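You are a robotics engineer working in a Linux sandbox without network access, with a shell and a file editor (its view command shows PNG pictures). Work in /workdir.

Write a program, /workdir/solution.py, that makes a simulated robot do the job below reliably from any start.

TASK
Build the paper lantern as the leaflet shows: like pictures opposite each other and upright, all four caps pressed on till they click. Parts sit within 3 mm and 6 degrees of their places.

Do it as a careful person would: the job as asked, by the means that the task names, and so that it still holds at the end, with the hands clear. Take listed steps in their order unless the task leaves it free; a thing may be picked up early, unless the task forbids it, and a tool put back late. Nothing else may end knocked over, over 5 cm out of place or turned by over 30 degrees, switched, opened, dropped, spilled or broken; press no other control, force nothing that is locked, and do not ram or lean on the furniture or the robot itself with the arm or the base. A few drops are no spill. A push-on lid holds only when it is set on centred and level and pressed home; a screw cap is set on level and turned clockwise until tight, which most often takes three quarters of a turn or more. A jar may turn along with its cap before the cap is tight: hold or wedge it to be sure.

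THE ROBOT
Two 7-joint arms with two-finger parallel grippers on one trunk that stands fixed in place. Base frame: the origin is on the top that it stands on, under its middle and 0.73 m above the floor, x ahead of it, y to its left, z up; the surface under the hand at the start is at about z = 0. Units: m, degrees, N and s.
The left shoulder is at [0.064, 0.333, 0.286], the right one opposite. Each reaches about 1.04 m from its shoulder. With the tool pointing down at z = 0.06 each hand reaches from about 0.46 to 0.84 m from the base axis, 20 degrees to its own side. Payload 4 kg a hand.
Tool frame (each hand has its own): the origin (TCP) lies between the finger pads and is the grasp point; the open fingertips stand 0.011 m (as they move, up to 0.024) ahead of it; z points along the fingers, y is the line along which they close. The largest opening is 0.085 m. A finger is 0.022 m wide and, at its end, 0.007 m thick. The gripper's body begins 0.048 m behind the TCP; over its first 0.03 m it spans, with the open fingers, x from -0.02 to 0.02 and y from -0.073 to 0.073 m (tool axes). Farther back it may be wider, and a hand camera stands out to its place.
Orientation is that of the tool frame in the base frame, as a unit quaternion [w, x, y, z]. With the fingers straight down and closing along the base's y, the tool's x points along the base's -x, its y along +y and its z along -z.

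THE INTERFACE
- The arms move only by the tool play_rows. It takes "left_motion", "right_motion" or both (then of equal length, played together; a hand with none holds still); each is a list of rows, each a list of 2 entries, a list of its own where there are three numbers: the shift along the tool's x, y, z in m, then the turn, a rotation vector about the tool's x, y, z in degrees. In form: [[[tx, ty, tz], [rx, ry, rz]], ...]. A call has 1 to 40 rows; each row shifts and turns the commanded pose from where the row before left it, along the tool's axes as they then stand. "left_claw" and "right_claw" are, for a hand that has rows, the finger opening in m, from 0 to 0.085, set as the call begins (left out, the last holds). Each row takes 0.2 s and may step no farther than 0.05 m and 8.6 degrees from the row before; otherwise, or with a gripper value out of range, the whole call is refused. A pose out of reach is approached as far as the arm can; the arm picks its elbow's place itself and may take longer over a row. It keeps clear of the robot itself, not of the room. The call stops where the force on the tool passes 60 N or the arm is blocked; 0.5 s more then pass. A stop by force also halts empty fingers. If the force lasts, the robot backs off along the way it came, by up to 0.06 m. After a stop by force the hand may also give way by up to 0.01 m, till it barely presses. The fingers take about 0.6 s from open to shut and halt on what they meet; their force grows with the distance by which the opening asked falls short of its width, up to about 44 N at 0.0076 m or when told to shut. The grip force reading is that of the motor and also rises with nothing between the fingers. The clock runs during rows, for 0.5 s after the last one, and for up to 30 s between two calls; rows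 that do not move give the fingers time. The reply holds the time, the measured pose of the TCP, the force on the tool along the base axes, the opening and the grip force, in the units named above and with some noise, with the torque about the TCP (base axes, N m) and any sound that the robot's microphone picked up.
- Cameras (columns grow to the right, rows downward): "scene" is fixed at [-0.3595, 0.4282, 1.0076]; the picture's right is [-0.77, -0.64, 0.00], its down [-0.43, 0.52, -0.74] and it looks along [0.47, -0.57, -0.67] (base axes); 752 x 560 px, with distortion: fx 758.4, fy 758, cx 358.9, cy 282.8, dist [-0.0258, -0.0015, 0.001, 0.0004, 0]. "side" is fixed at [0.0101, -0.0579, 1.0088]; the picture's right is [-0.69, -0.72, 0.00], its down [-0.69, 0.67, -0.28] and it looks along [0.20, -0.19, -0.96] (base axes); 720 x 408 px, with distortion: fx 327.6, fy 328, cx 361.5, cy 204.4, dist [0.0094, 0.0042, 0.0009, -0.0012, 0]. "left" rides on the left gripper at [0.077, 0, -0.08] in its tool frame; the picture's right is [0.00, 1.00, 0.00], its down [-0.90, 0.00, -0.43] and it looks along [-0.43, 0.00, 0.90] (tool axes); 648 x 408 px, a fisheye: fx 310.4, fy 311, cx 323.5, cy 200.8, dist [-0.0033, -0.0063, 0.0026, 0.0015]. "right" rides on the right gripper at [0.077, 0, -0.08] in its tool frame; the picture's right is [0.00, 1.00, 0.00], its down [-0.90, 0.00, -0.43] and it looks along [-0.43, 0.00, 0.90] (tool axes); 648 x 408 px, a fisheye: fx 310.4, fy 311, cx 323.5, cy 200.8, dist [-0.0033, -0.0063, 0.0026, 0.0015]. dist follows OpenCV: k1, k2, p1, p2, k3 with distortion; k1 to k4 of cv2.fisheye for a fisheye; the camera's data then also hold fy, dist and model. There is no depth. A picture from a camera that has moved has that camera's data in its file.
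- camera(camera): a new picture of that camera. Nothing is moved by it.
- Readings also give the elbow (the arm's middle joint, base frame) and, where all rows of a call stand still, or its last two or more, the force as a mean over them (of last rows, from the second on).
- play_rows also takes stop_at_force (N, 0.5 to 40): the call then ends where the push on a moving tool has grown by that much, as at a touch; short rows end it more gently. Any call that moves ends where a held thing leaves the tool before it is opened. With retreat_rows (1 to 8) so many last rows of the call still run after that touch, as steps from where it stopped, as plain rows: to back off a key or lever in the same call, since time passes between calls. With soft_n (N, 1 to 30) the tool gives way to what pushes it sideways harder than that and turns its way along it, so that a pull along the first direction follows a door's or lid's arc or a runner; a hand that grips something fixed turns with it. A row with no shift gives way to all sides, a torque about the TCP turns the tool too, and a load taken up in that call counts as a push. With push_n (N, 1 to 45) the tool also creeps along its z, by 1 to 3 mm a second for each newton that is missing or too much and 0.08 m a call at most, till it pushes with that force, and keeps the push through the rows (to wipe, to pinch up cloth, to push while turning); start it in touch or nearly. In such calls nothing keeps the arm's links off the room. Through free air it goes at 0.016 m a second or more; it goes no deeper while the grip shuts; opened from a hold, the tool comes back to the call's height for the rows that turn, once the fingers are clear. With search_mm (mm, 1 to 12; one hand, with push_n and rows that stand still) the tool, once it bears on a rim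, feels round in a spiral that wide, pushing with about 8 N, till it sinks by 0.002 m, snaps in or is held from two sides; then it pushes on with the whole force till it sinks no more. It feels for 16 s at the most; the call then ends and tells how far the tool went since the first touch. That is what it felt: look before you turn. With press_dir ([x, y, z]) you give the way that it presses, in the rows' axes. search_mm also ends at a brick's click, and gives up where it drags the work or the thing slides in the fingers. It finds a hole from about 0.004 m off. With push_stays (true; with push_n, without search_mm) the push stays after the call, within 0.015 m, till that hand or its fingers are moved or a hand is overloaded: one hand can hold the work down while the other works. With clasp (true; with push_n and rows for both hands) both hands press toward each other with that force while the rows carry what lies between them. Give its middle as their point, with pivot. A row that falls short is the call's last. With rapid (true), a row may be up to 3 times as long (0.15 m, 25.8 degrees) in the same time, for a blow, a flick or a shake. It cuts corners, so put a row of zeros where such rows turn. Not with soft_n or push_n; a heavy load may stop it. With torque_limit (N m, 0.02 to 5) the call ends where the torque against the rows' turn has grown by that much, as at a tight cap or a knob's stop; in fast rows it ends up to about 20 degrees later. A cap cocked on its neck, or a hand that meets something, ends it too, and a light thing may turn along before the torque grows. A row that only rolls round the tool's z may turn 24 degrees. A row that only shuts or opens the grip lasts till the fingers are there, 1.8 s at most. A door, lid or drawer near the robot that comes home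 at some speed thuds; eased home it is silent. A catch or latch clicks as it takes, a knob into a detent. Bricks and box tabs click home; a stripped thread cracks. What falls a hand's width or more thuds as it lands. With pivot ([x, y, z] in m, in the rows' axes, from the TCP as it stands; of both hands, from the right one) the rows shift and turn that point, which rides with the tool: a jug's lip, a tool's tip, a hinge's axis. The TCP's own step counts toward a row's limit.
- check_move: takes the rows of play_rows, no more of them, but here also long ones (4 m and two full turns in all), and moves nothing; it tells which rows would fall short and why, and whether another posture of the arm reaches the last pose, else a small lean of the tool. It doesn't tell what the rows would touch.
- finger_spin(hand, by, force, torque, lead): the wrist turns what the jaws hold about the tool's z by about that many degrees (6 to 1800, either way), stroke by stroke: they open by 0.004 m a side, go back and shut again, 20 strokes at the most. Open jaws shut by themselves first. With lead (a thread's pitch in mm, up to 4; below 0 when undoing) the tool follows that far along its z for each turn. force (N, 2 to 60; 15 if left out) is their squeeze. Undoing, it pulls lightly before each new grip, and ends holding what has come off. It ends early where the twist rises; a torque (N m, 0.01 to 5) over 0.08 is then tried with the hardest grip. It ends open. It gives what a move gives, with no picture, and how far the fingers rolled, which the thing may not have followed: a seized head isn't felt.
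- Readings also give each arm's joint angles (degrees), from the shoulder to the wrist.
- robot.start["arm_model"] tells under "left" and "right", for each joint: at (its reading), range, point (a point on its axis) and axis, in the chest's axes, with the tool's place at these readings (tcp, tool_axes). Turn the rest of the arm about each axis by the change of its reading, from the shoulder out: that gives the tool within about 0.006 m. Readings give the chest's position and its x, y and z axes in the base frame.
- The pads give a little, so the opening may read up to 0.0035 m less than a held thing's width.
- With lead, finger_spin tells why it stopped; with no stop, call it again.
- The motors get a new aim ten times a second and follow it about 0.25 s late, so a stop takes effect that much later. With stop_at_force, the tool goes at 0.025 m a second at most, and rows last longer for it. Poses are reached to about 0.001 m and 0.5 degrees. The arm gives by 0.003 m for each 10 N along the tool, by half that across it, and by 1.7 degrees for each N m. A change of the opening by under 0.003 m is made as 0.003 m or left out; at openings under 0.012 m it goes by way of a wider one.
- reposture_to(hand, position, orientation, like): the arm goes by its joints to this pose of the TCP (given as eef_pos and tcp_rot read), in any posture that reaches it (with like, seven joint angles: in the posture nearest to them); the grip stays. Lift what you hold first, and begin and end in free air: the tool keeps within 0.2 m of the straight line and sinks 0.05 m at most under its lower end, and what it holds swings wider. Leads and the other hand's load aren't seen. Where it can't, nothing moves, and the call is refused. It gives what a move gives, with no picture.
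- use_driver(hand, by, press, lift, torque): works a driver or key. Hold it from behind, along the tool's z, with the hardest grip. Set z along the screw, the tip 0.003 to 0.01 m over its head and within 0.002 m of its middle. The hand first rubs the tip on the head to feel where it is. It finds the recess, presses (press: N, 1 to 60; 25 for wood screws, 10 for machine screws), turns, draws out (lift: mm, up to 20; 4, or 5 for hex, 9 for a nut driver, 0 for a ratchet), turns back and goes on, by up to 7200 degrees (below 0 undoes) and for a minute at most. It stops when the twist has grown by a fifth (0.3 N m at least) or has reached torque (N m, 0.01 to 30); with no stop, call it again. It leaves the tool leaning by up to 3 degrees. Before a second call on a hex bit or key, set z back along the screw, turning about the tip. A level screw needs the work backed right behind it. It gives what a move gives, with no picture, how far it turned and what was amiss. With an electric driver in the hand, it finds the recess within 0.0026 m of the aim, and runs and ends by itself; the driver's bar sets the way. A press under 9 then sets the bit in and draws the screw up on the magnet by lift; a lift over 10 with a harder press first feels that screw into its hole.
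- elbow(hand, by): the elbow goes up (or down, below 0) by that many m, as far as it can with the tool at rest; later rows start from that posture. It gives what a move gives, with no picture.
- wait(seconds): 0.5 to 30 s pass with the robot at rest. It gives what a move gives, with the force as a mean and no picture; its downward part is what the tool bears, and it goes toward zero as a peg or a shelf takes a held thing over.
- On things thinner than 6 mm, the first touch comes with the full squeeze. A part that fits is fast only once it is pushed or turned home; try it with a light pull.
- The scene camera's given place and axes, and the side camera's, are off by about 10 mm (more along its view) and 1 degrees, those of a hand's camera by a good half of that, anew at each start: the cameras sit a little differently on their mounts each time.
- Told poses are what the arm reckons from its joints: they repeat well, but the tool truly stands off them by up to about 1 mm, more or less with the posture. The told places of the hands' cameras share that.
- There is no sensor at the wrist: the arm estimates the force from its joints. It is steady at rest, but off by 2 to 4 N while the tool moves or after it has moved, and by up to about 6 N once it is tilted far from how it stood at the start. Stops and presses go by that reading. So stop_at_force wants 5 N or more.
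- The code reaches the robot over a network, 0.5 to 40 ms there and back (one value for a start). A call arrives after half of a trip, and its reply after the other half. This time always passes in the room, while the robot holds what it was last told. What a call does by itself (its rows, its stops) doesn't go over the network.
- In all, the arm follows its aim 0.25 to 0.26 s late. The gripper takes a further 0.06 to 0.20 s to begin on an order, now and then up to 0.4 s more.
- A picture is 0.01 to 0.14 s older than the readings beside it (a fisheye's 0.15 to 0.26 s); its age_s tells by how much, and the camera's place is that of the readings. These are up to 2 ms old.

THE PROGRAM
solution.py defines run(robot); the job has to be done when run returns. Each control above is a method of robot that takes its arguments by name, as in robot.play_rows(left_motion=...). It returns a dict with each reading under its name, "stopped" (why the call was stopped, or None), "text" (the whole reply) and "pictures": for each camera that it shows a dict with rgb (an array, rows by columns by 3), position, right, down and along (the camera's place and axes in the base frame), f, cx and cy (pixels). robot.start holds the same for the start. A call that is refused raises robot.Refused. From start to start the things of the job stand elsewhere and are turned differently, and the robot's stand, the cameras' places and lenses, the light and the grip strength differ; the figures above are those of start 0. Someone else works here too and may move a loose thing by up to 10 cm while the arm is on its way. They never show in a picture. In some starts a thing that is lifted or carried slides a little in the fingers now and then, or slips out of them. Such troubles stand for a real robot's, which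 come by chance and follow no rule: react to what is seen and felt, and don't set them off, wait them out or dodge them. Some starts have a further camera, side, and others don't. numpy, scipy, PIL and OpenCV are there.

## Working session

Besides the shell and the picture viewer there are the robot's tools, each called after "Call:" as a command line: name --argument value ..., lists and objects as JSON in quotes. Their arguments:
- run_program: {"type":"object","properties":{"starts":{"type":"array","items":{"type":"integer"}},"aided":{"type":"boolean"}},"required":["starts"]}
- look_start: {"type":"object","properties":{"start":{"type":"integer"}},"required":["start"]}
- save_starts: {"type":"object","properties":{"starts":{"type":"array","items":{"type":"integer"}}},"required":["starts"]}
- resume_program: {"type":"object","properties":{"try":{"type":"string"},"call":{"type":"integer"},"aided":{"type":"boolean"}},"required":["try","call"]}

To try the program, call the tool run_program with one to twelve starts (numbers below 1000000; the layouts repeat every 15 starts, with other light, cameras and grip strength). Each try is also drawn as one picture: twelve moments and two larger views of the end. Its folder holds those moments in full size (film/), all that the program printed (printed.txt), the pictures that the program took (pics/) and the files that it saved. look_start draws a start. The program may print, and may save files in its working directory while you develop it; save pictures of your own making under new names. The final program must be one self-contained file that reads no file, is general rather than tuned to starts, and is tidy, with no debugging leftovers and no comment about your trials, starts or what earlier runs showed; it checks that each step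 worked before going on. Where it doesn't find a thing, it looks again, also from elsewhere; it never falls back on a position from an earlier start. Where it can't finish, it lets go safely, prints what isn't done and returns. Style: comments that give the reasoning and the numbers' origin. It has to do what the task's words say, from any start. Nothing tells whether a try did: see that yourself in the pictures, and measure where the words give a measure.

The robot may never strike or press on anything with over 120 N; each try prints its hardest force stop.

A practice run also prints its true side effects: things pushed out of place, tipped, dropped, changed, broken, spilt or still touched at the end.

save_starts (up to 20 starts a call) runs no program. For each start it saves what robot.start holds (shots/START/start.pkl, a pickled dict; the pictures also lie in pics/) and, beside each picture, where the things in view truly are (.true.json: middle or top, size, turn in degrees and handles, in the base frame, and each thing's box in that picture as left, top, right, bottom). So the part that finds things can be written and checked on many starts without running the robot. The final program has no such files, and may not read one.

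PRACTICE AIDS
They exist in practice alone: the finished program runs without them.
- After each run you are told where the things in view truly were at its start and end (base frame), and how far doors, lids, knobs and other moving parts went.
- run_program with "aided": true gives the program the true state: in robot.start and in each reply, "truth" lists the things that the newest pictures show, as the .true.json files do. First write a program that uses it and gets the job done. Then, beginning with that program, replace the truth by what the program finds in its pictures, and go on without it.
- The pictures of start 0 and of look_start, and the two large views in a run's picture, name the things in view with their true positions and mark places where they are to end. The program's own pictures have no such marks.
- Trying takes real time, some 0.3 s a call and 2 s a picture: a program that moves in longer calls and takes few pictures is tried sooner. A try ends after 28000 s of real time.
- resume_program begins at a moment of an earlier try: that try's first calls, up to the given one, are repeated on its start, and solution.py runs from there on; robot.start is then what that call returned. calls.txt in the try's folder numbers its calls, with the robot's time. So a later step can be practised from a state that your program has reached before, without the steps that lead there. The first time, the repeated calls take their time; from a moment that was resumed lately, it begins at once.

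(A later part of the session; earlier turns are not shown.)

```bash
cd /workdir && cat src/00*.py src/10_things.py src/20_arms.py
```

```text
"""Builds the paper lantern: candle, four posts, toadstool panels, fir panels, crown, four caps.

The program keeps a model of the table: every thing is a few convex solids with a colour and a
pose. The hand cameras fill that model in, and correct it just before each grip and each fit.
Grips and paths are chosen by trying candidates against the model, every fit is made with a
guarded move, and every part is looked at again before the next one is fetched.

Units are m, degrees and N. A pose is a 4 x 4 matrix in the robot's base frame.
"""
import heapq
import itertools

import cv2
import numpy as np
from scipy.optimize import linear_sum_assignment
from scipy.spatial import ConvexHull
from scipy.spatial.transform import Rotation


class Trouble(Exception):
    """A step did not work; the text says what was seen or felt."""


class OutOfReach(Trouble):
    """A move was not begun, as no path was found or the arm could not follow it."""


class Stuck(Exception):
    """The job cannot be finished; the text says why."""


# ------------------------------------------------------------------------------------------ poses

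def shift(x=0.0, y=0.0, z=0.0):
    pose = np.eye(4)
    pose[:3, 3] = x, y, z
    return pose


def turn(axis, degrees):
    """Rotation about 'x', 'y' or 'z'; an array of angles gives a stack of poses."""
    angle = np.radians(degrees)
    pose = np.tile(np.eye(4), np.shape(angle) + (1, 1))
    i, j = {'x': (1, 2), 'y': (2, 0), 'z': (0, 1)}[axis]
    pose[..., i, i] = pose[..., j, j] = np.cos(angle)
    pose[..., j, i] = np.sin(angle)
    pose[..., i, j] = -np.sin(angle)
    return pose


def nudge(step):
    """Pose from a shift and a rotation vector in radians."""
    pose = shift(*step[:3])
    pose[:3, :3] = Rotation.from_rotvec(step[3:6]).as_matrix()
    return pose


def step_between(start, end):
    """Shift and rotation vector (radians), in the axes of start, that lead to end."""
    pose = inverse(start) @ end
    return np.r_[pose[:3, 3], Rotation.from_matrix(pose[:3, :3]).as_rotvec()]


def on_table(x, y, yaw=0.0, z=0.0):
    return shift(x, y, z) @ turn('z', yaw)


def inverse(pose):
    return np.linalg.inv(pose)


def carry(pose, points):
    """Points of a frame, expressed in that frame's parent."""
    return np.asarray(points) @ np.swapaxes(pose[..., :3, :3], -1, -2) + pose[..., None, :3, 3]


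def place_of(pose):
    return pose[..., :3, 3]


def yaw_of(pose):
    return np.degrees(np.arctan2(pose[..., 1, 0], pose[..., 0, 0]))


def lean_of(tool):
    """Degrees between the fingers and straight down."""
    return np.degrees(np.arccos(np.clip(-tool[..., 2, 2], -1, 1)))


def apart(first, second):
    """Distance and angle between two poses."""
    step = step_between(first, second)
    return length(step[:3]), np.degrees(length(step[3:]))


def near(first, second, distance, angle):
    return np.less(apart(first, second), (distance, angle)).all()


def wrap(degrees, period=360.0):
    return (degrees + period / 2) % period - period / 2


def length(vectors):
    return np.linalg.norm(vectors, axis=-1)


def unit(vectors):
    return vectors / (length(vectors)[..., None] + 1e-12)


def flattened(turned):
    """A rotation matrix, turned the least so that one of its axes stands upright."""
    axis = turned[:, np.abs(turned[2]).argmax()]
    axis = axis * np.sign(axis[2])
    return Rotation.from_rotvec(unit(np.cross(axis, (0, 0, 1))) * np.arccos(min(1, axis[2]))).as_matrix() @ turned


DOWN = np.diag([-1.0, 1.0, -1.0, 1.0])      # fingers down, closing along y
QUARTERS = (0, 90, 180, 270)


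# ----------------------------------------------------------------------------------------- things

class Solid:
    """A convex piece of a thing: corners and faces for the cameras, a bounding box for paths."""

    def __init__(self, points, colour, frame=np.eye(4), round_=False, mark=False):
        low, high = points.min(0), points.max(0)
        self.frame, self.half = frame @ shift(*(low + high) / 2), (high - low) / 2
        self.points = carry(frame, points)
        self.faces = np.unique(ConvexHull(self.points).equations.round(7), axis=0)
        self.colour, self.round = colour, round_
        self.mark = mark        # a mark is the mouth of a hole: seen, but in nobody's way

    def holds(self, points):
        return (points @ self.faces[:, :3].T + self.faces[:, 3] < 0).all(-1)


def block(size, at, colour, frame=np.eye(4), mark=False):
    """A box that stands on the point at."""
    corners = np.array(list(itertools.product((-0.5, 0.5), (-0.5, 0.5), (0, 1)))) * size
    return Solid(corners, colour, frame @ shift(*at), mark=mark)


def lathe(profile, at, colour, mark=False):
    """A round solid from (radius, height) pairs."""
    angles = np.radians(np.arange(0, 360, 15))
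    rings = [np.c_[r * np.cos(angles), r * np.sin(angles), np.full(len(angles), z)] for r, z in profile]
    return Solid(np.vstack(rings), colour, shift(*at), round_=True, mark=mark)


# The kit's sizes were measured in close pictures and by touch. A thing's origin is the middle of
# its foot, z is up as it stands in the lantern.
CORNER = 0.058          # sockets, posts, panels and crown holes lie this far from the middle
BASE_TOP = 0.026
TENON = 0.014           # a post's square foot, which sinks into the socket
SHOULDER = 0.145        # of a post, over its foot; the pin stands on it
PIN = 0.024
PANEL_HEIGHT = 0.130
CROWN_THICK = 0.012
CAP_HEIGHT = 0.022
RECESS = 0.010          # the candle sinks this far into the base
CROWN_SEAT = BASE_TOP - TENON + SHOULDER
CORNERS = [(x * CORNER, y * CORNER) for x, y in ((-1, -1), (1, -1), (1, 1), (-1, 1))]
FILM = 0.0002           # thickness given to a mark

SHAPES = {
    'base': [block((0.156, 0.156, BASE_TOP), (0, 0, 0), 'brown')]
    + [block((0.0124, 0.0124, FILM), (x, y, BASE_TOP), 'hole', mark=True) for x, y in CORNERS],
    'candle': [lathe([(0.020, 0), (0.020, 0.050)], (0, 0, 0), 'white'),
               lathe([(0.003, 0), (0.005, 0.008), (0.001, 0.022)], (0, 0, 0.050), 'flame')],
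    'post': [block((0.020, 0.020, SHOULDER - TENON), (0, 0, TENON), 'wood'),
             block((0.012, 0.012, TENON), (0, 0, 0), 'wood'),
             lathe([(0.004, 0), (0.004, 0.019), (0.002, PIN)], (0, 0, SHOULDER), 'wood')],
    'panel': [block((0.104, 0.0054, PANEL_HEIGHT), (0, 0, 0), 'wood')],
    'crown': [block((0.152, 0.030, CROWN_THICK), (0, 0.061, 0), 'brown', turn('z', a)) for a in QUARTERS]
    + [lathe([(0.00475, 0), (0.00475, FILM)], (x, y, CROWN_THICK), 'hole', mark=True) for x, y in CORNERS],
    'cap': [lathe([(0.011, 0), (0.011, 0.013), (0.0095, 0.0175), (0.006, 0.0207), (0.001, CAP_HEIGHT)],
                  (0, 0, 0), 'brown'),
            lathe([(0.004, 0), (0.004, FILM)], (0, 0, -FILM / 4), 'hole', mark=True)],
    'post rack': [block((0.200, 0.052, 0.024), (0, 0, 0), 'orange')],
    'panel rack': [block((0.132, 0.180, 0.028), (0, 0, 0), 'orange')],
    'paper box': [block((0.215, 0.155, 0.025), (0, 0, 0), 'white')],
    'leaflet': [block((0.420, 0.004, 0.300), (0, 0, 0), 'white', shift(0, -0.0945, 0.004) @ turn('x', -30)),
                block((0.420, 0.193, 0.004), (0, 0, 0), 'white')]
    + [block((0.004, 0.100, 0.170), (x, 0.040, 0), 'white') for x in (-0.13, 0.13)],
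}

# For each host and kind of part: where the parts stand in it, and how far they slide down into it.
# A post's grooves face its own +x and +y, and so its two neighbours in the lantern.
SEATS = {
    'post rack': {'post': ([shift(x, 0, 0.010) for x in (-0.075, -0.025, 0.025, 0.075)], TENON)},
    'panel rack': {'panel': ([shift(0, y, 0.006) for y in (-0.0675, -0.0225, 0.0225, 0.0675)], 0.022)},
    'base': {
        'candle': ([shift(z=BASE_TOP - RECESS)], RECESS),
        'post': ([turn('z', a) @ shift(-CORNER, -CORNER, BASE_TOP - TENON) for a in QUARTERS], TENON),
        'panel': ([turn('z', a) @ shift(0, -CORNER, BASE_TOP) for a in QUARTERS], CROWN_SEAT - BASE_TOP),
        'crown': ([shift(z=CROWN_SEAT)], PIN),
        'cap': ([shift(x, y, CROWN_SEAT + CROWN_THICK) for x, y in CORNERS], PIN - CROWN_THICK),
    },
}
PERIODS = {'leaflet': 360, 'panel rack': 180, 'post rack': 180, 'base': 90, 'crown': 90, 'paper box': 180}


class Seat:
    """A place for a part: in the lantern, in a rack or, with no host, on the table."""

    def __init__(self, host, local, entry):
        self.host, self.local = host, local
        self.entry = entry      # how far the part slides down into it

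    @property
    def pose(self):
        return self.local if self.host is None else self.host.pose @ self.local


class Thing:
    def __init__(self, kind, pose, seat=None, solids=None):
        self.kind, self.pose, self.seat, self.solids = kind, pose, seat, solids or SHAPES[kind]
        self.radius = max(length(solid.points).max() for solid in self.solids)
        self.picture = None     # of a panel: 'toadstool' or 'fir'
        self.built_in = False   # seen to sit right in the lantern
        self.strayed = False    # has fallen or been moved, and may lie anyhow
        self.seats = {part: [Seat(self, place, entry) for place in places]
                      for part, (places, entry) in SEATS.get(kind, {}).items()}

    @property
    def host(self):
        return self.seat and self.seat.host

    @property
    def place(self):
        return place_of(self.pose)

    @property
    def middle(self):
        points = carry(self.pose, np.vstack([solid.points for solid in self.solids]))
        return (points.min(0) + points.max(0)) / 2

    @property
    def lowest(self):
        return min(carry(self.pose, solid.points)[:, 2].min() for solid in self.solids)

    def laid_flat(self, pose):
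        """The pose nearest to this one in which it rests on the table."""
        corners = np.vstack([solid.points for solid in self.solids])
        middle, flat = (corners.min(0) + corners.max(0)) / 2, np.eye(4)
        flat[:3, :3] = flattened(pose[:3, :3])
        flat = shift(*carry(pose, [middle])[0]) @ flat @ shift(*-middle)
        return shift(z=-carry(flat, corners)[:, 2].min()) @ flat

    @property
    def tone(self):
        """Things of one tone cannot be told from each other by colour."""
        return 'pale' if self.solids[0].colour in ('wood', 'white') else self.solids[0].colour

    @property
    def shades(self):
        """The colours that its pixels may have."""
        own = {solid.colour for solid in self.solids} | {'hole'}
        return tuple(sorted(own | {'white', 'toadstool', 'fir'} if self.kind == 'panel' else own))

    def core(self, count=80):
        """Points spread through its body, in its own frame."""
        corners = np.vstack([solid.points for solid in self.solids])
        points = np.random.default_rng(0).uniform(corners.min(0), corners.max(0), (4 * count, 3))
        return points[np.any([solid.holds(points) for solid in self.solids], 0)][:count]

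    def skin(self, spacing=0.016):
        """Points on the edges of its solids' boxes, in its own frame, to test a path with."""
        points = []
        for solid in self.solids:
            if not solid.mark:
                axes = [np.linspace(-h, h, int(np.ceil(2 * h / spacing)) + 1) for h in solid.half]
                grid = np.array(list(itertools.product(*axes)))
                points.append(carry(solid.frame, grid[np.isclose(np.abs(grid), solid.half).sum(1) >= 2]))
        return np.vstack(points)


def move_group(group, pose):
    """Moves things together, so that the first comes to a pose."""
    move = pose @ inverse(group[0].pose)
    for thing in group:
        thing.pose = move @ thing.pose


# ------------------------------------------------------------------------------ arms and free room

def fingertips(opening):
    """How far the fingertips stand ahead of the TCP: they swing on links 57 mm long."""
    return np.sqrt(0.05715 ** 2 - (opening / 2 - 0.0049) ** 2) - 0.032


def hand_balls(opening):
    """The hand and wrist as balls (x, y, z, radius) in the tool frame, drawn round their outline."""
    tip, gap, balls = fingertips(opening), opening / 2, []
    for side in (-1, 1):
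        balls += [(x, side * (gap + 0.004), tip - 0.004, 0.004) for x in (-0.008, 0, 0.008)]
        balls += [(x, side * (gap + 0.007), tip - back, 0.007)
                  for x in (-0.005, 0.005) for back in (0.013, 0.024, 0.035)]
        balls += [(x, side * (gap + out), tip - 0.05, 0.011) for x in (-0.007, 0.007) for out in (0.009, 0.022)]
        balls += [(0, side * (0.039 + 0.55 * gap), tip - 0.072, 0.016),
                  (0, side * (0.052 + 0.2 * gap), -0.075, 0.016)]
    balls += [(0, y, z, 0.021) for y in (-0.022, 0, 0.022) for z in (-0.069, -0.092)]       # palm
    balls += [(0, 0, z, 0.043) for z in (-0.128, -0.165, -0.2, -0.24, -0.28)]               # body and wrist
    balls += [(0.083, 0, -0.1, 0.022), (0.055, 0, -0.118, 0.012)]                           # camera
    balls += [(-0.043, 0, -0.104, 0.025)]                                                   # box opposite
    balls += [(0.058, y, -0.157, 0.022) for y in (-0.03, 0, 0.03)]                          # wrist module
    return np.array(balls)


def gap_to_rod(points, start, end, radius):
    """Distance of points (..., n, 3) from a rod with round ends (..., 3)."""
    start, along = start[..., None, :], (end - start)[..., None, :]
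    share = np.clip(((points - start) * along).sum(-1) / (along ** 2).sum(-1), 0, 1)
    return length(points - start - share[..., None] * along) - radius


def gaps_to(things, points, radii, far=0.04, table=True):
    """Distance of balls from the things and the table; exact up to far."""
    flat, radii = points.reshape(-1, 3), np.broadcast_to(radii, points.shape[:-1]).ravel()
    low = np.flatnonzero(flat[:, 2] - radii < 0.3 + far)
    gaps = flat[:, 2] - radii if table else np.full(len(flat), far)
    for thing in things:
        near = low[length(flat[low] - thing.place) < thing.radius + radii[low] + far]
        for solid in thing.solids if len(near) else ():
            if not solid.mark:
                local = np.abs(carry(inverse(thing.pose @ solid.frame), flat[near]))
                if solid.round:
                    local[:, 0], local[:, 1] = np.hypot(local[:, 0], local[:, 1]), -1
                out = local - solid.half
                gap = length(np.maximum(out, 0)) + np.minimum(out.max(1), 0) - radii[near]
                gaps[near] = np.minimum(gaps[near], gap)
    return gaps.reshape(points.shape[:-1])


class Arm:
    """Shoulder, elbow and wrist of one arm. Angles count about +z and +y of the upright arm."""

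    THICK = 0.055       # radius that takes in the links and their joint housings

    def __init__(self, model, chest):
        points, axes = np.array(model['point']) + chest, np.array(model['axis'])
        self.shoulder = np.array([points[0, 0], points[0, 1], points[1, 2]])
        self.foot = self.shoulder * (1, 1, 0)
        links = np.diff([self.foot, points[1], points[3], points[5], np.array(model['tcp']) + chest], axis=0)
        self.upper, self.fore, self.hand = length(links[1:])
        self.signs = np.ones(7)
        self.signs[::2] = np.sign((axes[::2] * links).sum(1))
        self.low, self.high = np.array(model['range']).T

    def chain(self, q):
        """Elbow, wrist and tool pose for rows of joint angles."""
        q = np.asarray(q, float).T
        elbow = shift(*self.shoulder) @ turn('z', q[0]) @ turn('y', q[1]) @ turn('z', q[2]) @ shift(z=self.upper)
        wrist = elbow @ turn('y', q[3]) @ turn('z', q[4]) @ shift(z=self.fore)
        tool = wrist @ turn('y', q[5]) @ turn('z', q[6] + 180) @ shift(z=self.hand)
        return place_of(elbow), place_of(wrist), tool

    def solve(self, tool):
        """Joint angles with the elbow straight up; out of reach, the elbow comes out stretched."""
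        x, y, z = np.moveaxis(place_of(tool) - self.hand * tool[..., :3, 2] - self.shoulder, -1, 0)
        span = x * x + y * y + z * z - self.upper ** 2 - self.fore ** 2
        bend = np.arccos(np.clip(span / (2 * self.upper * self.fore), -1, 1))
        lean = (np.arctan2(np.hypot(x, y), z)
                - np.arctan2(self.fore * np.sin(bend), self.upper + self.fore * np.cos(bend)))
        swing = np.arctan2(y, x)
        m = turn('y', -np.degrees(lean + bend)) @ turn('z', -np.degrees(swing)) @ tool @ turn('z', 180)
        return np.degrees(np.stack([swing, lean, 0 * lean, bend, np.arctan2(m[..., 1, 2], m[..., 0, 2]),
                                    np.arccos(np.clip(m[..., 2, 2], -1, 1)),
                                    np.arctan2(m[..., 2, 1], -m[..., 2, 0])], -1))

    def slack(self, q):
        """Degrees left to the nearest limit, after a reserve for the arm's own choice of elbow.

        A stretched elbow or wrist counts as a limit too: rows do not get through there.
        """
        low = np.maximum(self.low + (10, 5, 0, 0, 0, 0, 12), (-180, -180, -180, 15, -100, 15, -180))
        high = np.minimum(self.high - (10, 5, 0, 3, 0, 3, 12), (180, 180, 180, 180, 100, 180, 180))
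        return np.minimum(q - low, high - q).min(-1)

    def balls(self, q, tool_balls):
        """Centres (..., n, 3) and radii of hand, wrist, forearm and upper arm, in that order."""
        elbow, wrist, tool = self.chain(q)
        links = [wrist + (elbow - wrist) * t for t in np.linspace(0, 1, 6)]
        links += [elbow + (self.shoulder - elbow) * t for t in np.linspace(0, 1, 9)[1:-1]]
        return (np.concatenate([carry(tool, tool_balls[:, :3]), np.stack(links, -2)], -2),
                np.r_[tool_balls[:, 3], np.full(len(links), self.THICK)])


class Room:
    """What one arm has to keep clear of: the table, the things on it, the mast and both arms."""

    MAST = [(np.array([0, 0, 0.0]), np.array([0, 0, 0.05]), 0.055),           # clamp between the arms
            (np.array([0, 0, 0.08]), np.array([-0.22, 0, 1.0]), 0.03)]        # the mast leans back
    ROBOT_GAP = 0.01        # the arm's own guard wants more room than its outline takes

    def __init__(self, arm, things, other_arm, other_q):
        self.arm, self.things = arm, things
        elbow, wrist, tool = other_arm.chain(other_q)
        self.rods = self.MAST + [(other_arm.foot, other_arm.shoulder, Arm.THICK),
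                                 (other_arm.shoulder, elbow, Arm.THICK), (elbow, wrist, Arm.THICK),
                                 (wrist, place_of(tool) - 0.05 * tool[:3, 2], 0.09)]

    def clearance(self, q, tool_balls):
        """Least distance of the arm from anything, for rows of joint angles.

        Parts far from the fingertips are known less well, so they are taken up to 8 mm larger.
        """
        arm, n = self.arm, len(tool_balls)
        points, radii = arm.balls(q.reshape(-1, 7), tool_balls)
        radii = radii + np.clip(0.25 * (radii - 0.008), 0, 0.008)
        gap = gaps_to(self.things, points, radii).min(-1)
        for start, end, radius in self.rods:
            gap = np.minimum(gap, (gap_to_rod(points, start, end, radius + self.ROBOT_GAP) - radii).min(-1))
        own = gap_to_rod(points[:, :n], arm.foot, arm.shoulder, 0.048)
        own = np.minimum(own, gap_to_rod(points[:, :n], arm.shoulder, points[:, n + 5], Arm.THICK))
        return np.minimum(gap, (own - radii[:n]).min(-1)).reshape(q.shape[:-1])

    def allows(self, poses, tool_balls, margin):
        """For a stack of tool poses: whether each is within reach and clear by margin."""
        q = self.arm.solve(poses)
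        good = self.arm.slack(q) > 0
        if good.any():
            good[good] = self.clearance(q[good], tool_balls) > margin
        return good

    def route(self, start, end, tool_balls, load, margin=0.015):
        """A free path between two sets of joint angles, as legs of tool poses, or None.

        Legs are straight in joint space, which keeps them within the limits and bends them round
        the arm's own foot. Where an end lies closer to something than margin, the margin grows
        from there along the way.
        """
        arm, ends = self.arm, np.array([start, end])
        at_ends = np.minimum(self.clearance(ends, tool_balls), margin) - 0.001
        end_places = place_of(arm.chain(ends)[2])

        def free(q):
            away = length(place_of(arm.chain(q)[2])[:, None] - end_places) + 0.002 * np.abs(q[:, 6:] - ends[:, 6])
            return self.clearance(q, tool_balls) > np.minimum(margin, (at_ends + 0.15 * away).min(1))

        ways = itertools.chain(self.low_ways(start, end, tool_balls) if load else (),
                               self.detours(start, end), self.rambles(start, end, free))
        for stops in self.round_lantern(ways) if load and load.kind == 'cap' else ways:
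            legs = [self.leg(a, b) for a, b in zip(stops, stops[1:])]
            q = np.vstack(legs)
            if free(q[::4]).all() and free(q).all():
                return [arm.chain(leg)[2] for leg in legs]
        return None

    def moved(self, q, by):
        """The posture with the tool shifted."""
        via = self.arm.solve(shift(*by) @ self.arm.chain(q)[2])
        via[6] = q[6] + wrap(via[6] - q[6])
        return via

    def lifted(self, q, height, out=0):
        """The posture with the tool at another height, and farther from the shoulder by out."""
        place = place_of(self.arm.chain(q)[2])
        return self.moved(q, unit((place - self.arm.shoulder) * (1, 1, 0)) * out + (0, 0, height - place[2]))

    def low_ways(self, start, end, tool_balls):
        """A load that has to go up goes along first and rises last, so that it does not fall far if it falls."""
        low, high = self.arm.chain([start, end])[2][:, 2, 3]
        for share, lift in itertools.product((0.8, 0.65, 0.5, 0.35), (0.025, 0.05)) if high > low + 0.1 else ():
            vias = np.array([self.lifted(start + share * (end - start), height) for height in (low + lift, high)])
            if (self.arm.slack(vias) > 0).all() and self.clearance(vias.mean(0), tool_balls) > 0.03:
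                yield start, self.lifted(start, low + lift), *vias, end

    def round_lantern(self, ways):
        """A cap that fell into the lantern could not be got out, so a path over it is first tried bent round it."""
        middle = next(thing.place for thing in self.things if thing.kind == 'base')
        for stops in ways:
            for number in range(1, len(stops)):
                q = self.leg(stops[number - 1], stops[number])
                off = (place_of(self.arm.chain(q)[2]) - middle) * (1, 1, 0)
                q, off = q[length(off).argmin()], off[length(off).argmin()]
                for out in (0.09, -0.09) if length(off) < 0.055 else ():
                    via = self.moved(q, out * unit(off) - off + (0, 0, 0.02))
                    if self.arm.slack(via) > 0:
                        yield *stops[:number], via, *stops[number:]
            yield stops

    def detours(self, start, end):
        """Plain paths as lists of stops: straight first, then lifted and bent outward more and more."""
        arm = self.arm

        def lifted(q, height, out=0):
            return self.lifted(q, max(height, arm.chain(q)[2][2, 3]), out)

        yield start, end
        for height in np.arange(min(arm.chain(q)[2][2, 3] for q in (start, end)), 0.56, 0.035):
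            first, last = lifted(start, height), lifted(end, height)
            choices = [[first], [last], [first, last]]
            for out in (0, 0.08, -0.08, 0.16, -0.16):
                half = lifted((start + end) / 2, height, out)
                choices += [[half], [first, half, last]]
            yield from ([start, *vias, end] for vias in choices if all(arm.slack(via) > 0 for via in vias))

    def rambles(self, start, end, free):
        """A path for tight places: trees grow from both ends toward chance postures until they meet."""
        chance, weights = np.random.default_rng(0), np.array([1, 1, 0, 1, 0.5, 0.5, 0.2])
        trees = [[[start]], [[end]]]            # each branch lists its stops from the root on

        def grow(tree, aim):
            branch = min(tree, key=lambda stops: length((stops[-1] - aim) * weights))
            leg = self.leg(branch[-1], aim)
            reached = np.argmin(np.r_[free(leg[1:]), False])
            tree += [branch + [leg[n]] for n in {reached // 2, reached} if n]
            return branch + [leg[reached]], reached == len(leg) - 1

        for count in range(400):
            aim = start + (end - start) * chance.uniform() + chance.normal(0, 1, 7) * (20, 0, 0, 0, 10, 0, 25)
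            aim[1], aim[3] = chance.uniform(-25, 55), 144 - abs(chance.normal(0, 40))
            aim[5] = 180 - aim[1] - aim[3] + chance.normal(10, 25)      # fingers roughly down
            if self.arm.slack(aim) > 0:
                one = grow(trees[count % 2], aim)[0]
                other, met = grow(trees[1 - count % 2], one[-1])
                if met:
                    stops, short = (one + other[::-1] if count % 2 == 0 else other + one[::-1]), [0]
                    while short[-1] < len(stops) - 1:
                        short.append(next((n for n in range(len(stops) - 1, short[-1], -1)
                                           if free(self.leg(stops[short[-1]], stops[n])).all()), short[-1] + 1))
                    yield [stops[n] for n in short]

    def leg(self, start, end):
        """Joint angles from start to end, about 15 mm or 5 degrees of the tool apart."""
        tool = self.arm.chain(np.linspace(start, end, 5))[2]
        count = max(length(np.diff(place_of(tool), axis=0)).sum() / 0.015, np.abs(end - start).max() / 5)
        return np.linspace(start, end, int(count) + 2)

cat: 'src/00*.py': No such file or directory
```

```bash
cd /workdir && cat src/30_vision.py
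```

```text
# ----------------------------------------------------------------------------------------- seeing

# Every picture sets its own exposure and white balance, so colours are taken relative to the blue
# table in the same picture, as logarithms: lightness, warmth (red over blue) and greenness.
# Each range is (starts, full, full, ends) and was read off pictures under many lights.
ANY = (-99, -98, 98, 99)
COLOURS = {
    'table': ((-1.6, -1.2, 0.3, 0.5), (-0.45, -0.3, 0.18, 0.32), (-0.12, -0.07, 0.07, 0.12)),
    'brown': ((-99, -98, -0.45, -0.25), (0.3, 0.48, 0.92, 1.06), (-0.25, -0.18, 0.0, 0.04)),
    'hole': ((-99, -98, -1.35, -1.0), ANY, ANY),
    'orange': ((-1.8, -1.4, 0.05, 0.25), (0.88, 1.04, 1.6, 1.9), (-0.16, -0.1, 0.03, 0.08)),
    'wood': ((-1.2, -0.7, 98, 99), (0.3, 0.45, 1.1, 1.3), (-0.045, -0.01, 0.16, 0.22)),
    'white': ((-0.35, 0.05, 98, 99), (0.18, 0.3, 0.62, 0.74), (-0.12, -0.07, 0.08, 0.13)),
    'toadstool': ((-2.5, -2.0, 0.1, 0.4), (0.9, 1.15, 98, 99), (-99, -98, -0.25, -0.13)),
    'flame': ((-1.5, -1.0, 98, 99), (0.7, 1.0, 98, 99), ANY),
    'fir': ((-2.8, -2.3, -0.1, 0.2), (-0.4, -0.2, 0.7, 0.9), (0.12, 0.22, 98, 99)),
}
SHADING = (0.03, 0.08)      # change of brightness from pixel to pixel that is above the grain, and that is an edge
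COARSE = 4          # masks are worked out on every fourth pixel


def sample(image, pixels):
    """Values of an image at fractional pixels (rows, columns, 2). Masks are kept in bytes and read 0 to 1."""
    values = cv2.remap(image, pixels.astype(np.float32), None, cv2.INTER_LINEAR, borderMode=cv2.BORDER_CONSTANT)
    return values / np.float32(255) if image.dtype == np.uint8 else values


class View:
    """One picture of a hand's fisheye camera.

    told is where the arm reckons the camera to be; the hand's mount error comes on top of that.
    robot_balls are the parts of the robot that may stand in the picture.
    """

    def __init__(self, picture, hand, robot_balls):
        self.hand, self.robot_balls, self.rgb = hand, robot_balls, picture['rgb']
        self.told = shift(*picture['position'])
        self.told[:3, :3] = Rotation.from_matrix(
            np.array([picture['right'], picture['down'], picture['along']]).T).as_matrix()
        self.focus = np.array([picture['f'], picture['fy']])
        self.centre = np.array([picture['cx'], picture['cy']])
        self.bend = np.r_[np.array(picture['dist'])[::-1], 1]
        rows, columns = self.rgb.shape[:2]
        self.grid = np.stack(np.meshgrid(np.arange(0, columns, COARSE), np.arange(0, rows, COARSE)), -1) + 1.5
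        self.grid_local = np.float32(self.rays(self.grid).reshape(-1, 3) @ self.pose[:3, :3])
        self.clear = self.not_robot()
        smooth = cv2.GaussianBlur(self.rgb.astype(np.float32), (0, 0), 0.7) + 4      # 4 tames the grain in the dark
        blue = np.where(self.clear > 127, smooth[..., 2] - smooth[..., 0], 0)
        table = blue > max(0.6 * np.percentile(blue, 98), 6)
        self.useful = table.mean() > 0.015
        self.image = smooth / (np.median(smooth[table], 0) if self.useful else np.float32((110, 136, 154)))
        self.masks = {}

    @property
    def pose(self):
        return self.told @ self.hand.mount

    @property
    def eye(self):
        return place_of(self.pose)

    def pixels(self, points):
        local = (points - self.eye) @ self.pose[:3, :3]
        side = np.hypot(local[..., 0], local[..., 1]) + 1e-12
        angle = np.minimum(np.arctan2(side, local[..., 2]), 1.5)
        return local[..., :2] * (angle * np.polyval(self.bend, angle ** 2) / side)[..., None] * self.focus + self.centre

    def rays(self, pixels):
        flat = (pixels - self.centre) / self.focus
        angle = bent = length(flat)
        for _ in range(4):
            angle = bent / np.polyval(self.bend, angle ** 2)
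        local = np.concatenate([unit(flat) * np.sin(angle)[..., None], np.cos(angle)[..., None]], -1)
        return local @ self.pose[:3, :3].T

    @property
    def grid_rays(self):
        return self.grid_local @ np.float32(self.pose[:3, :3].T)

    def enlarge(self, coarse):
        mask = cv2.resize(np.uint8(coarse.reshape(self.grid.shape[:2]) * 255), None, fx=COARSE, fy=COARSE)
        return mask[:len(self.rgb), :self.rgb.shape[1]]

    def not_robot(self):
        """Mask of where the picture shows the room: not the robot, and not the black rim round the lens."""
        toward = self.robot_balls[:, :3] - self.eye
        reach = (toward ** 2).sum(1) - (self.robot_balls[:, 3] + self.hand.doubt) ** 2
        hidden = (self.grid_rays @ np.float32(toward[reach > 0]).T > np.sqrt(reach[reach > 0])).any(-1)
        return self.enlarge(~hidden & (length(self.grid - self.centre).ravel() < 0.97 * self.centre[0]))

    def colour(self, name):
        """Mask of the pixels that have a colour, or one of a tuple of colours."""
        if isinstance(name, tuple) and name not in self.masks:
            self.masks[name] = np.max([self.colour(one) for one in name], 0)
        if name not in self.masks:
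            red, green, blue = np.moveaxis(np.log(self.image), -1, 0)
            features = (red + green + blue) / 3, red - blue, green - (red + blue) / 2
            mask = np.prod([np.interp(f, span, (0, 1, 1, 0)) for f, span in zip(features, COLOURS[name])], 0)
            if name == 'brown':         # its shaded sides are too dark to show much hue
                mask = np.maximum(mask, np.interp(features[0], (-1.6, -1.2), (1, 0))
                                  * np.interp(features[1], (0.2, 0.35), (0, 1)))
            self.masks[name] = np.uint8(mask * 255)
        return self.masks[name]

    def unexplained(self, things, table=None):
        """Mask of where the picture shows neither the robot nor one of these things, nor what is off the table."""
        shown = cast(self.eye, self.grid_rays, things)[1] < 0
        if table is not None:
            shown &= cast(self.eye, self.grid_rays, [table])[1] >= 0
        return np.minimum(self.clear, cv2.erode(self.enlarge(shown), np.ones((5, 5))))

    def sees(self, points, things):
        """Whether points on the surface of these things are in sight."""
        toward = points - self.eye
        free = cast(self.eye, unit(toward), things)[0] > length(toward) - 0.002
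        return free & (sample(self.clear, self.pixels(points)[None])[0] > 0.9)


def pieces_of(things):
    return [(thing, solid) for thing in things for solid in thing.solids]


def cast(eye, rays, things):
    """For each ray: how far off the first solid is, and its number in pieces_of (-1 for none)."""
    depth, first = np.full(len(rays), np.inf), np.full(len(rays), -1)
    for number, (thing, solid) in enumerate(pieces_of(things)):
        toward = place_of(thing.pose @ solid.frame) - eye
        reach = toward @ toward - solid.half @ solid.half
        near = np.flatnonzero(rays @ toward > (np.sqrt(reach) if reach > 0 else -np.inf))
        if len(near):
            normals = solid.faces[:, :3] @ thing.pose[:3, :3].T
            outside = normals @ (eye - thing.place) + solid.faces[:, 3]
            closing = rays[near] @ normals.T
            crossing = -outside / np.where(closing == 0, 1e-12, closing)
            enters = np.where(closing < 0, crossing, -np.inf).max(1)
            leaves = np.where(closing >= 0, crossing, np.inf).min(1)
            hit = (0 < enters) & (enters < np.minimum(leaves, depth[near]))
            depth[near[hit]], first[near[hit]] = enters[hit], number
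    return depth, first


def outline(view, group, things, spacing=3.0):
    """Points on the outlines of a group of things where the picture should change colour.

    Gives the points, the outward normals in the picture and the colours within and without. A cap that
    has strayed may lie on the crown or the base, from which only its shading sets it off.
    """
    pieces, eye = pieces_of(things), view.eye
    points, normals, numbers = [], [], []
    for number, (thing, solid) in enumerate(pieces):
        if thing not in group or solid.colour == 'flame':
            continue
        corners = carry(thing.pose, solid.points)
        ahead = unit(unit(corners - eye).mean(0))
        depth = (corners - eye) @ ahead
        if depth.min() < 0.005:
            continue
        across = unit(np.cross(ahead, view.pose[:3, 0]))
        flat = (corners - eye) @ np.array([np.cross(across, ahead), across]).T / depth[:, None]
        ring = corners[ConvexHull(flat, qhull_options='QJ').vertices]
        sides = np.roll(ring, -1, 0) - ring
        marks = np.r_[0, np.cumsum(length(view.pixels(ring + sides) - view.pixels(ring)) + 1e-9)]
        at = np.interp(np.arange(spacing / 2, marks[-1], spacing), marks, np.arange(len(marks)))
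        side = at.astype(int)
        along = ring[side] + sides[side] * (at - side)[:, None]
        tangent = unit(view.pixels(along + 1e-4 * unit(sides[side])) - view.pixels(along))
        points.append(along)
        normals.append(np.c_[tangent[:, 1], -tangent[:, 0]])
        numbers.append(np.full(len(along), number))
    if not points:
        return np.zeros((0, 3)), np.zeros((0, 2)), np.zeros((2, 0), str)
    points, normals, numbers = np.vstack(points), np.vstack(normals), np.concatenate(numbers)
    probes = view.pixels(points) + normals * np.array([-0.7, 1.0, 3.0])[:, None, None]
    depth, first = (a.reshape(3, -1) for a in cast(eye, view.rays(probes).reshape(-1, 3), things))
    colours = np.array([solid.colour for _, solid in pieces] + ['table'])
    distance = length(points - eye)
    shown = (first[0] == numbers) & (depth[1:] > distance - 0.004).all(0) & (sample(view.clear, probes) > 0.9).all(0)
    owners = np.array([thing for thing, _ in pieces] + [None])
    shaded = np.array([thing.kind == 'cap' and thing.strayed for thing, _ in pieces])[numbers]
    shown &= ((colours[first[1:]] != colours[numbers]) | shaded & (owners[first[1:]] != owners[numbers])).all(0)
    return points[shown], normals[shown], colours[np.array([numbers, first[2]])[:, shown]]


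def edges(view, points, normals, colours, reach):
    """Across each outline point: offsets in pixels, and how much each looks like the edge.

    An edge is a peak of the colour gradient at which the colour within gives way to the one without.
    """
    steps = np.arange(-reach - 3, reach + 3.1, 0.5)
    lines = view.pixels(points)[:, None] + steps[:, None] * normals[:, None]
    profile, (own, other) = sample(view.image, lines), np.zeros((2,) + lines.shape[:2])
    for masks, names in zip((own, other), colours):
        for name in np.unique(names):
            masks[names == name] = sample(view.colour(name), lines[names == name])
    slope = length(np.roll(profile, -1, 1) - np.roll(profile, 1, 1))
    before, after = np.roll(slope, 1, 1), np.roll(slope, -1, 1)
    peak = (slope > before) & (slope >= after)
    offsets = steps + 0.25 * (before - after) / np.where(peak, before + after - 2 * slope, -1)

    def within(mask):
        return np.maximum(np.roll(mask, 3, 1), np.roll(mask, 5, 1))

    change = within(own - other) - np.minimum(np.roll(own - other, -3, 1), np.roll(own - other, -5, 1))
    strength = np.clip(change, 0, 1) * (0.35 + 0.65 * within(own)) * slope / (slope + 0.05)
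    shading = np.interp(slope / (length(profile) + 0.1), SHADING, (0, 0.6)) * within(own)
    strength = peak * np.where(np.equal(*colours)[:, None], shading, strength)
    return offsets[:, 6:-6], (strength * (sample(view.clear, lines) > 0.9))[:, 6:-6]


def filling(views, group, things):
    """Of the pixels in which a group of things should show, the share that has their colours, and their number."""
    owners, right, total = np.array([thing for thing, _ in pieces_of(things)]), 0.0, 0.0
    for view in views:
        near = np.flatnonzero(cast(view.eye, view.grid_rays, group)[1] >= 0)
        shown = owners[cast(view.eye, view.grid_rays[near], things)[1]]
        for thing in set(group) & set(shown):
            pixels = view.grid.reshape(1, -1, 2)[:, near[shown == thing]]
            clear = sample(view.clear, pixels)
            right, total = right + (clear * sample(view.colour(thing.shades), pixels)).sum(), total + clear.sum()
    return right / max(total, 1), total * COARSE ** 2


def sensitivity(view, points, normals, frame):
    """Pixels that each point moves along its normal per shift and turn (radians) of a frame."""
    here = view.pixels(points)
    push = np.stack([((view.pixels(points + 1e-5 * axis) - here) * normals).sum(1) / 1e-5
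                     for axis in frame[:3, :3].T], 1)
    return np.c_[push, np.cross(carry(inverse(frame), points), push)]


# How far things may be off, along and about the axes of a frame.
FLAT = (0.01, 0.01, 0, 0, 0, 6)         # on the table
FREE = (0.01, 0.01, 0.01, 8, 8, 8)      # lying on other things
STEADY = (0.002, 0.002, 0, 0, 0, 1)     # on the table, and seen before
MOUNT = (0.006, 0.006, 0.01, 1, 1, 1)   # a hand's camera, by the robot's description
BLUR = 0.5      # pixels by which an edge may seem to lie too far out or in
WORTH = 0.3     # of one outline point, against an error of one pixel: neighbours share their errors
FEW = 6         # so many outline points tell as much as no evidence
SPECK = 400     # so few pixels of a thing tell nothing about it


class Guess:
    """Things that move together and may be off by spread; the frame's axes are the table's unless given.

    A fit leaves here how many points of their outline are in sight, and the share that met an edge.
    """

    def __init__(self, things, spread=FLAT, frame=None):
        self.things, self.spread = things, spread
        self.local = inverse(things[0].pose) @ (shift(*things[0].middle) if frame is None else frame)
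        self.points, self.share = 0, 0.0

    @property
    def frame(self):
        return self.things[0].pose @ self.local


def fit(views, guesses, things, reach=8, hands=()):
    """Moves the guessed things until their outlines lie on the edges in the pictures.

    Edges are sought within reach pixels. The mounts of the cameras of hands are fitted too, and so
    is the width that blur adds to each outline, which would else pass for nearness.
    Gives the first guess back.
    """
    spreads = np.array([guess.spread for guess in guesses] + [MOUNT] * len(hands), float)
    spreads = np.c_[spreads[:, :3], np.radians(spreads[:, 3:]), np.full(len(spreads), BLUR)]
    total = np.zeros(spreads.shape)
    for reach in (reach, max(3, reach // 2), 3):
        found = []
        for view, (number, guess) in itertools.product(views, enumerate(guesses)):
            points, normals, colours = outline(view, guess.things, things)
            if len(points):
                moves = np.zeros((len(points),) + spreads.shape)
                moves[:, number, :6], moves[:, number, 6] = sensitivity(view, points, normals, guess.frame), 1
                if view.hand in hands:
                    moves[:, len(guesses) + hands.index(view.hand), :6] = -sensitivity(view, points, normals, view.pose)
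                found.append(((moves * spreads).reshape(len(points), -1), *edges(view, points, normals, colours, reach),
                              np.full(len(points), number)))
        if not found:
            return guesses[0]
        moves, offsets, strength, numbers = (np.concatenate(column) for column in zip(*found))
        step, each = np.zeros(spreads.size), np.arange(len(moves))
        for width in np.repeat(np.geomspace(reach / 1.5, 0.7, 6), 2):
            weights = strength / (1 + ((offsets - (moves @ step)[:, None]) / width) ** 2) ** 2
            best = weights.argmax(1)
            weight = weights[each, best] * WORTH
            step = np.linalg.solve(moves.T @ (moves * weight[:, None]) + np.eye(len(step)),
                                   moves.T @ (weight * offsets[each, best]) - total.ravel())
        total[:, :6] += step.reshape(spreads.shape)[:, :6]
        changes = step.reshape(spreads.shape) * spreads
        for guess, change in zip(guesses, changes):
            move_group(guess.things, guess.frame @ nudge(change) @ inverse(guess.local))
        for hand, change in zip(hands, changes[len(guesses):]):
            hand.mount = hand.mount @ nudge(change)
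    met = ((strength > 0.2) & (np.abs(offsets - (moves @ step)[:, None]) < 1.3)).any(1)
    for number, guess in enumerate(guesses):
        guess.points = (numbers == number).sum()
        guess.share = met[numbers == number].sum() / max(1, guess.points)
    return guesses[0]


def agreement(views, guess, things):
    """How well a fitted guess agrees with the pictures, from 0 to 1.

    A thing in its true place reaches 0.55 or more. Where little of its outline stands out, its
    colour has to speak alone.
    """
    share = (guess.share * guess.points + 0.8 * FEW) / (guess.points + FEW)
    return share * filling(views, guess.things, things)[0]


def best_fit(views, group, things, ways, frame=None, bonus=0.1, enough=0.8):
    """Fits a group in several ways, keeps the best and gives its agreement.

    A way is a start pose for the group's first thing, a spread and a reach. The first way is the
    likeliest: it is kept if it agrees well enough, or unless another agrees better by bonus.
    """
    results = []
    for start, spread, reach in ways:
        move_group(group, start)
        guess = fit(views, [Guess(group, spread, frame)], things, reach)
        results.append((agreement(views, guess, things), group[0].pose))
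        if results[0][0] > enough:
            break
    score, pose = max(results, key=lambda result: result[0] + bonus * (result is results[0]))
    move_group(group, pose)
    return score


class Map:
    """Pictures laid onto level planes, to search for things whose place is not known."""

    def __init__(self, views, known, middle, radius, cell=0.004, table=None):
        self.views, self.cell, self.layers = [view for view in views if view.useful], cell, {}
        self.open = [view.unexplained(known, table) for view in self.views]
        steps = np.arange(-radius, radius + cell / 2, cell)
        self.places = np.stack(np.meshgrid(middle[0] + steps, middle[1] + steps), -1)

    def layer(self, colour, height):
        """Share of the views that show this colour at each cell; near views count more."""
        if (colour, height) not in self.layers:
            points = np.dstack([self.places, np.full(self.places.shape[:2], height)])
            seen, total = (0.02 if colour == 'table' else 0.0), 0.025        # hidden cells are most likely table
            for view, mask in zip(self.views, self.open):
                pixels = view.pixels(points)
                weight = sample(mask, pixels) * (0.4 / length(points - view.eye)) ** 3
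                seen, total = seen + weight * sample(view.colour(colour), pixels), total + weight
            self.layers[colour, height] = (np.zeros(points.shape[:2]) + seen / total).astype(np.float32)
        return self.layers[colour, height]

    def table(self):
        """The table as a thing: the smallest rectangle round the largest patch that was seen to have its colour."""
        _, patches, sizes, _ = cv2.connectedComponentsWithStats(np.uint8(self.layer(('table',), 0.0) > 0.7))
        patch = self.places[patches == 1 + sizes[1:, cv2.CC_STAT_AREA].argmax()]
        middle, size, yaw = cv2.minAreaRect(np.float32(patch))
        return Thing('table', on_table(*middle, yaw), solids=[block((*size, FILM), (0, 0, -FILM), 'table')])

    def bare_spots(self):
        """Places with only table within 0.07 m, those nearest to the middle of the map first."""
        size = 2 * round(0.07 / self.cell) + 1
        spots = self.places[cv2.blur(self.layer('table', 0.0), (size, size)) > 0.7]
        return spots[np.argsort(length(spots - self.places.mean((0, 1))))]

    def candidates(self, group, count):
        """Best poses for a group of things that is modelled at the origin, with their scores.

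        A cut through a solid has the solid's colour from every side, so cuts at a few heights
        make the pattern; a band of table round it tells a thing from a part of a larger one.
        """
        pieces = [(thing, solid) for thing, solid in pieces_of(group) if solid.colour != 'flame' and not solid.mark]
        corners = [carry(thing.pose, solid.points) for thing, solid in pieces]
        size = int(length(np.vstack(corners)[:, :2]).max() / self.cell) + 8
        fine = np.stack(np.meshgrid(*[(np.arange(-3 * size - 1, 3 * size + 2)) * self.cell / 3] * 2), -1)
        cuts = {}
        for colour in {solid.colour for _, solid in pieces}:
            heights = np.concatenate([c[:, 2] for c, (_, solid) in zip(corners, pieces) if solid.colour == colour])
            for share in (0.3, 0.8) if np.ptp(heights) > 0.04 else (0.7,):
                height = round(heights.min() + share * np.ptp(heights), 3)
                points = np.dstack([fine, np.full(fine.shape[:2], height)])
                cuts[colour, height] = np.any([solid.holds(carry(inverse(thing.pose), points))
                                               for thing, solid in pieces if solid.colour == colour], 0)
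        footprint = np.zeros(fine.shape[:2], np.uint8)
        for c in corners:
            if c[:, 2].min() < 0.005:
                cv2.fillConvexPoly(footprint, cv2.convexHull(np.int32(c[:, :2] * 3 / self.cell + 3 * size + 1.5)), 1)
        away = cv2.distanceTransform(1 - footprint, cv2.DIST_L2, 5) / 3
        cuts['table', 0.0] = (away > 1.5) & (away < 5)
        yaws = np.arange(0, PERIODS.get(group[0].kind, 1), np.degrees(1.5 / size))
        best, best_yaw = np.zeros(self.places.shape[:2]), np.zeros(self.places.shape[:2])
        for yaw in yaws:
            spin, score = cv2.getRotationMatrix2D((3 * size + 1,) * 2, -yaw, 1), 1
            for key, cut in cuts.items():
                pattern = cv2.resize(cv2.warpAffine(np.float32(cut), spin, cut.shape), (2 * size + 1,) * 2,
                                     interpolation=cv2.INTER_AREA)
                match = cv2.matchTemplate(np.pad(self.layer(*key), size), pattern / pattern.sum(), cv2.TM_CCORR)
                score = score * np.maximum(match, 0) ** (2 if key[0] == 'table' else 1)
            best_yaw[score > best] = yaw
            best = np.maximum(best, score)
        found = []
        for _ in range(count):
            at = np.unravel_index(best.argmax(), best.shape)
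            found.append((on_table(*self.places[at], best_yaw[at]), best[at] ** (1 / len(cuts))))
            best[length(self.places - self.places[at]) < max(0.018, 0.3 * size * self.cell)] = 0
        return found

    def landings(self, thing, things, top, count=3):
        """Likeliest poses of a thing that fell, on the table or on other things, below the height top.

        Chance poses are let down onto the model and scored by the colour that they take in, less
        that round them; the best are varied by less and less.
        """
        chance, core, cell = np.random.default_rng(0), thing.core(), self.cell
        hull = np.vstack([solid.points[::1 + 2 * solid.round] for solid in thing.solids] + [core])
        halo = core[chance.integers(len(core), size=800)] + 0.02 * unit(chance.normal(size=(800, 3)))
        halo = halo[gaps_to([Thing(thing.kind, np.eye(4))], halo, 0, table=False) > 0.008][:len(core)]
        shades = tuple(shade for shade in thing.shades if shade != 'hole')
        volume = np.dstack([self.layer(shades, height) for height in np.arange(cell / 2, top, cell)])
        eye = np.r_[self.places.mean((0, 1)), 50.0]
        downward = unit(np.c_[self.places.reshape(-1, 2), np.zeros(volume[..., 0].size)] - eye)
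        ground = np.maximum(0, eye[2] + cast(eye, downward, things)[0] * downward[:, 2]).reshape(volume.shape[:2])

        def cells(points):
            at = np.int32((points - np.r_[self.places[0, 0] - cell / 2, 0]) / cell)[..., (1, 0, 2)]
            return tuple(np.moveaxis(np.clip(at, 0, np.array(volume.shape) - 1), -1, 0))

        volume *= np.arange(cell / 2, top, cell) > ground[..., None]
        found = []
        for _ in range(count):
            weights = cv2.blur(volume.max(2), (3, 3)).clip(0).ravel().astype(float) ** 6 + 1e-12
            seeds = self.places.reshape(-1, 2)[chance.choice(weights.size, 3000, p=weights / weights.sum())]
            turns = Rotation.from_quat(chance.normal(size=(len(seeds), 4)))
            turns = Rotation.from_matrix([flattened(m) if n % 3 else m for n, m in enumerate(turns.as_matrix())])
            places = seeds - turns.apply(core[chance.integers(len(core), size=len(seeds))] - core.mean(0))[:, :2]
            for spread in np.geomspace(1, 0.1, 7):
                points = (np.vstack([hull, halo]) - core.mean(0)) @ np.swapaxes(turns.as_matrix(), 1, 2)
                points[..., :2] += places[:, None]
                heights = (ground[cells(points)[:2]] - points[..., 2])[:, :len(hull)].max(1)
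                points[..., 2] += heights[:, None]
                shown = volume[cells(points[:, len(hull) - len(core):])]
                scores = shown[:, :len(core)].mean(1) - 0.5 * shown[:, len(core):].mean(1)
                best = np.argsort(-scores)[:60]
                pose = shift(*places[best[0]], heights[best[0]]) @ nudge(np.r_[0, 0, 0, turns[best[0]].as_rotvec()])
                noise = chance.normal(size=(60, 30, 5)) * (np.arange(30) > 0)[:, None] * spread
                noise = noise.reshape(-1, 5) * (0.008, 0.008, 0.1, 0.1, 0.2)
                turns = Rotation.from_rotvec(noise[:, 2:]) * turns[best.repeat(30)]
                places = places[best.repeat(30)] + noise[:, :2]
            found.append(pose @ shift(*-core.mean(0)))
            volume[length(self.places - pose[:2, 3]) < 0.6 * np.ptp(core, axis=0).max() + 0.01] = 0
        return found
```

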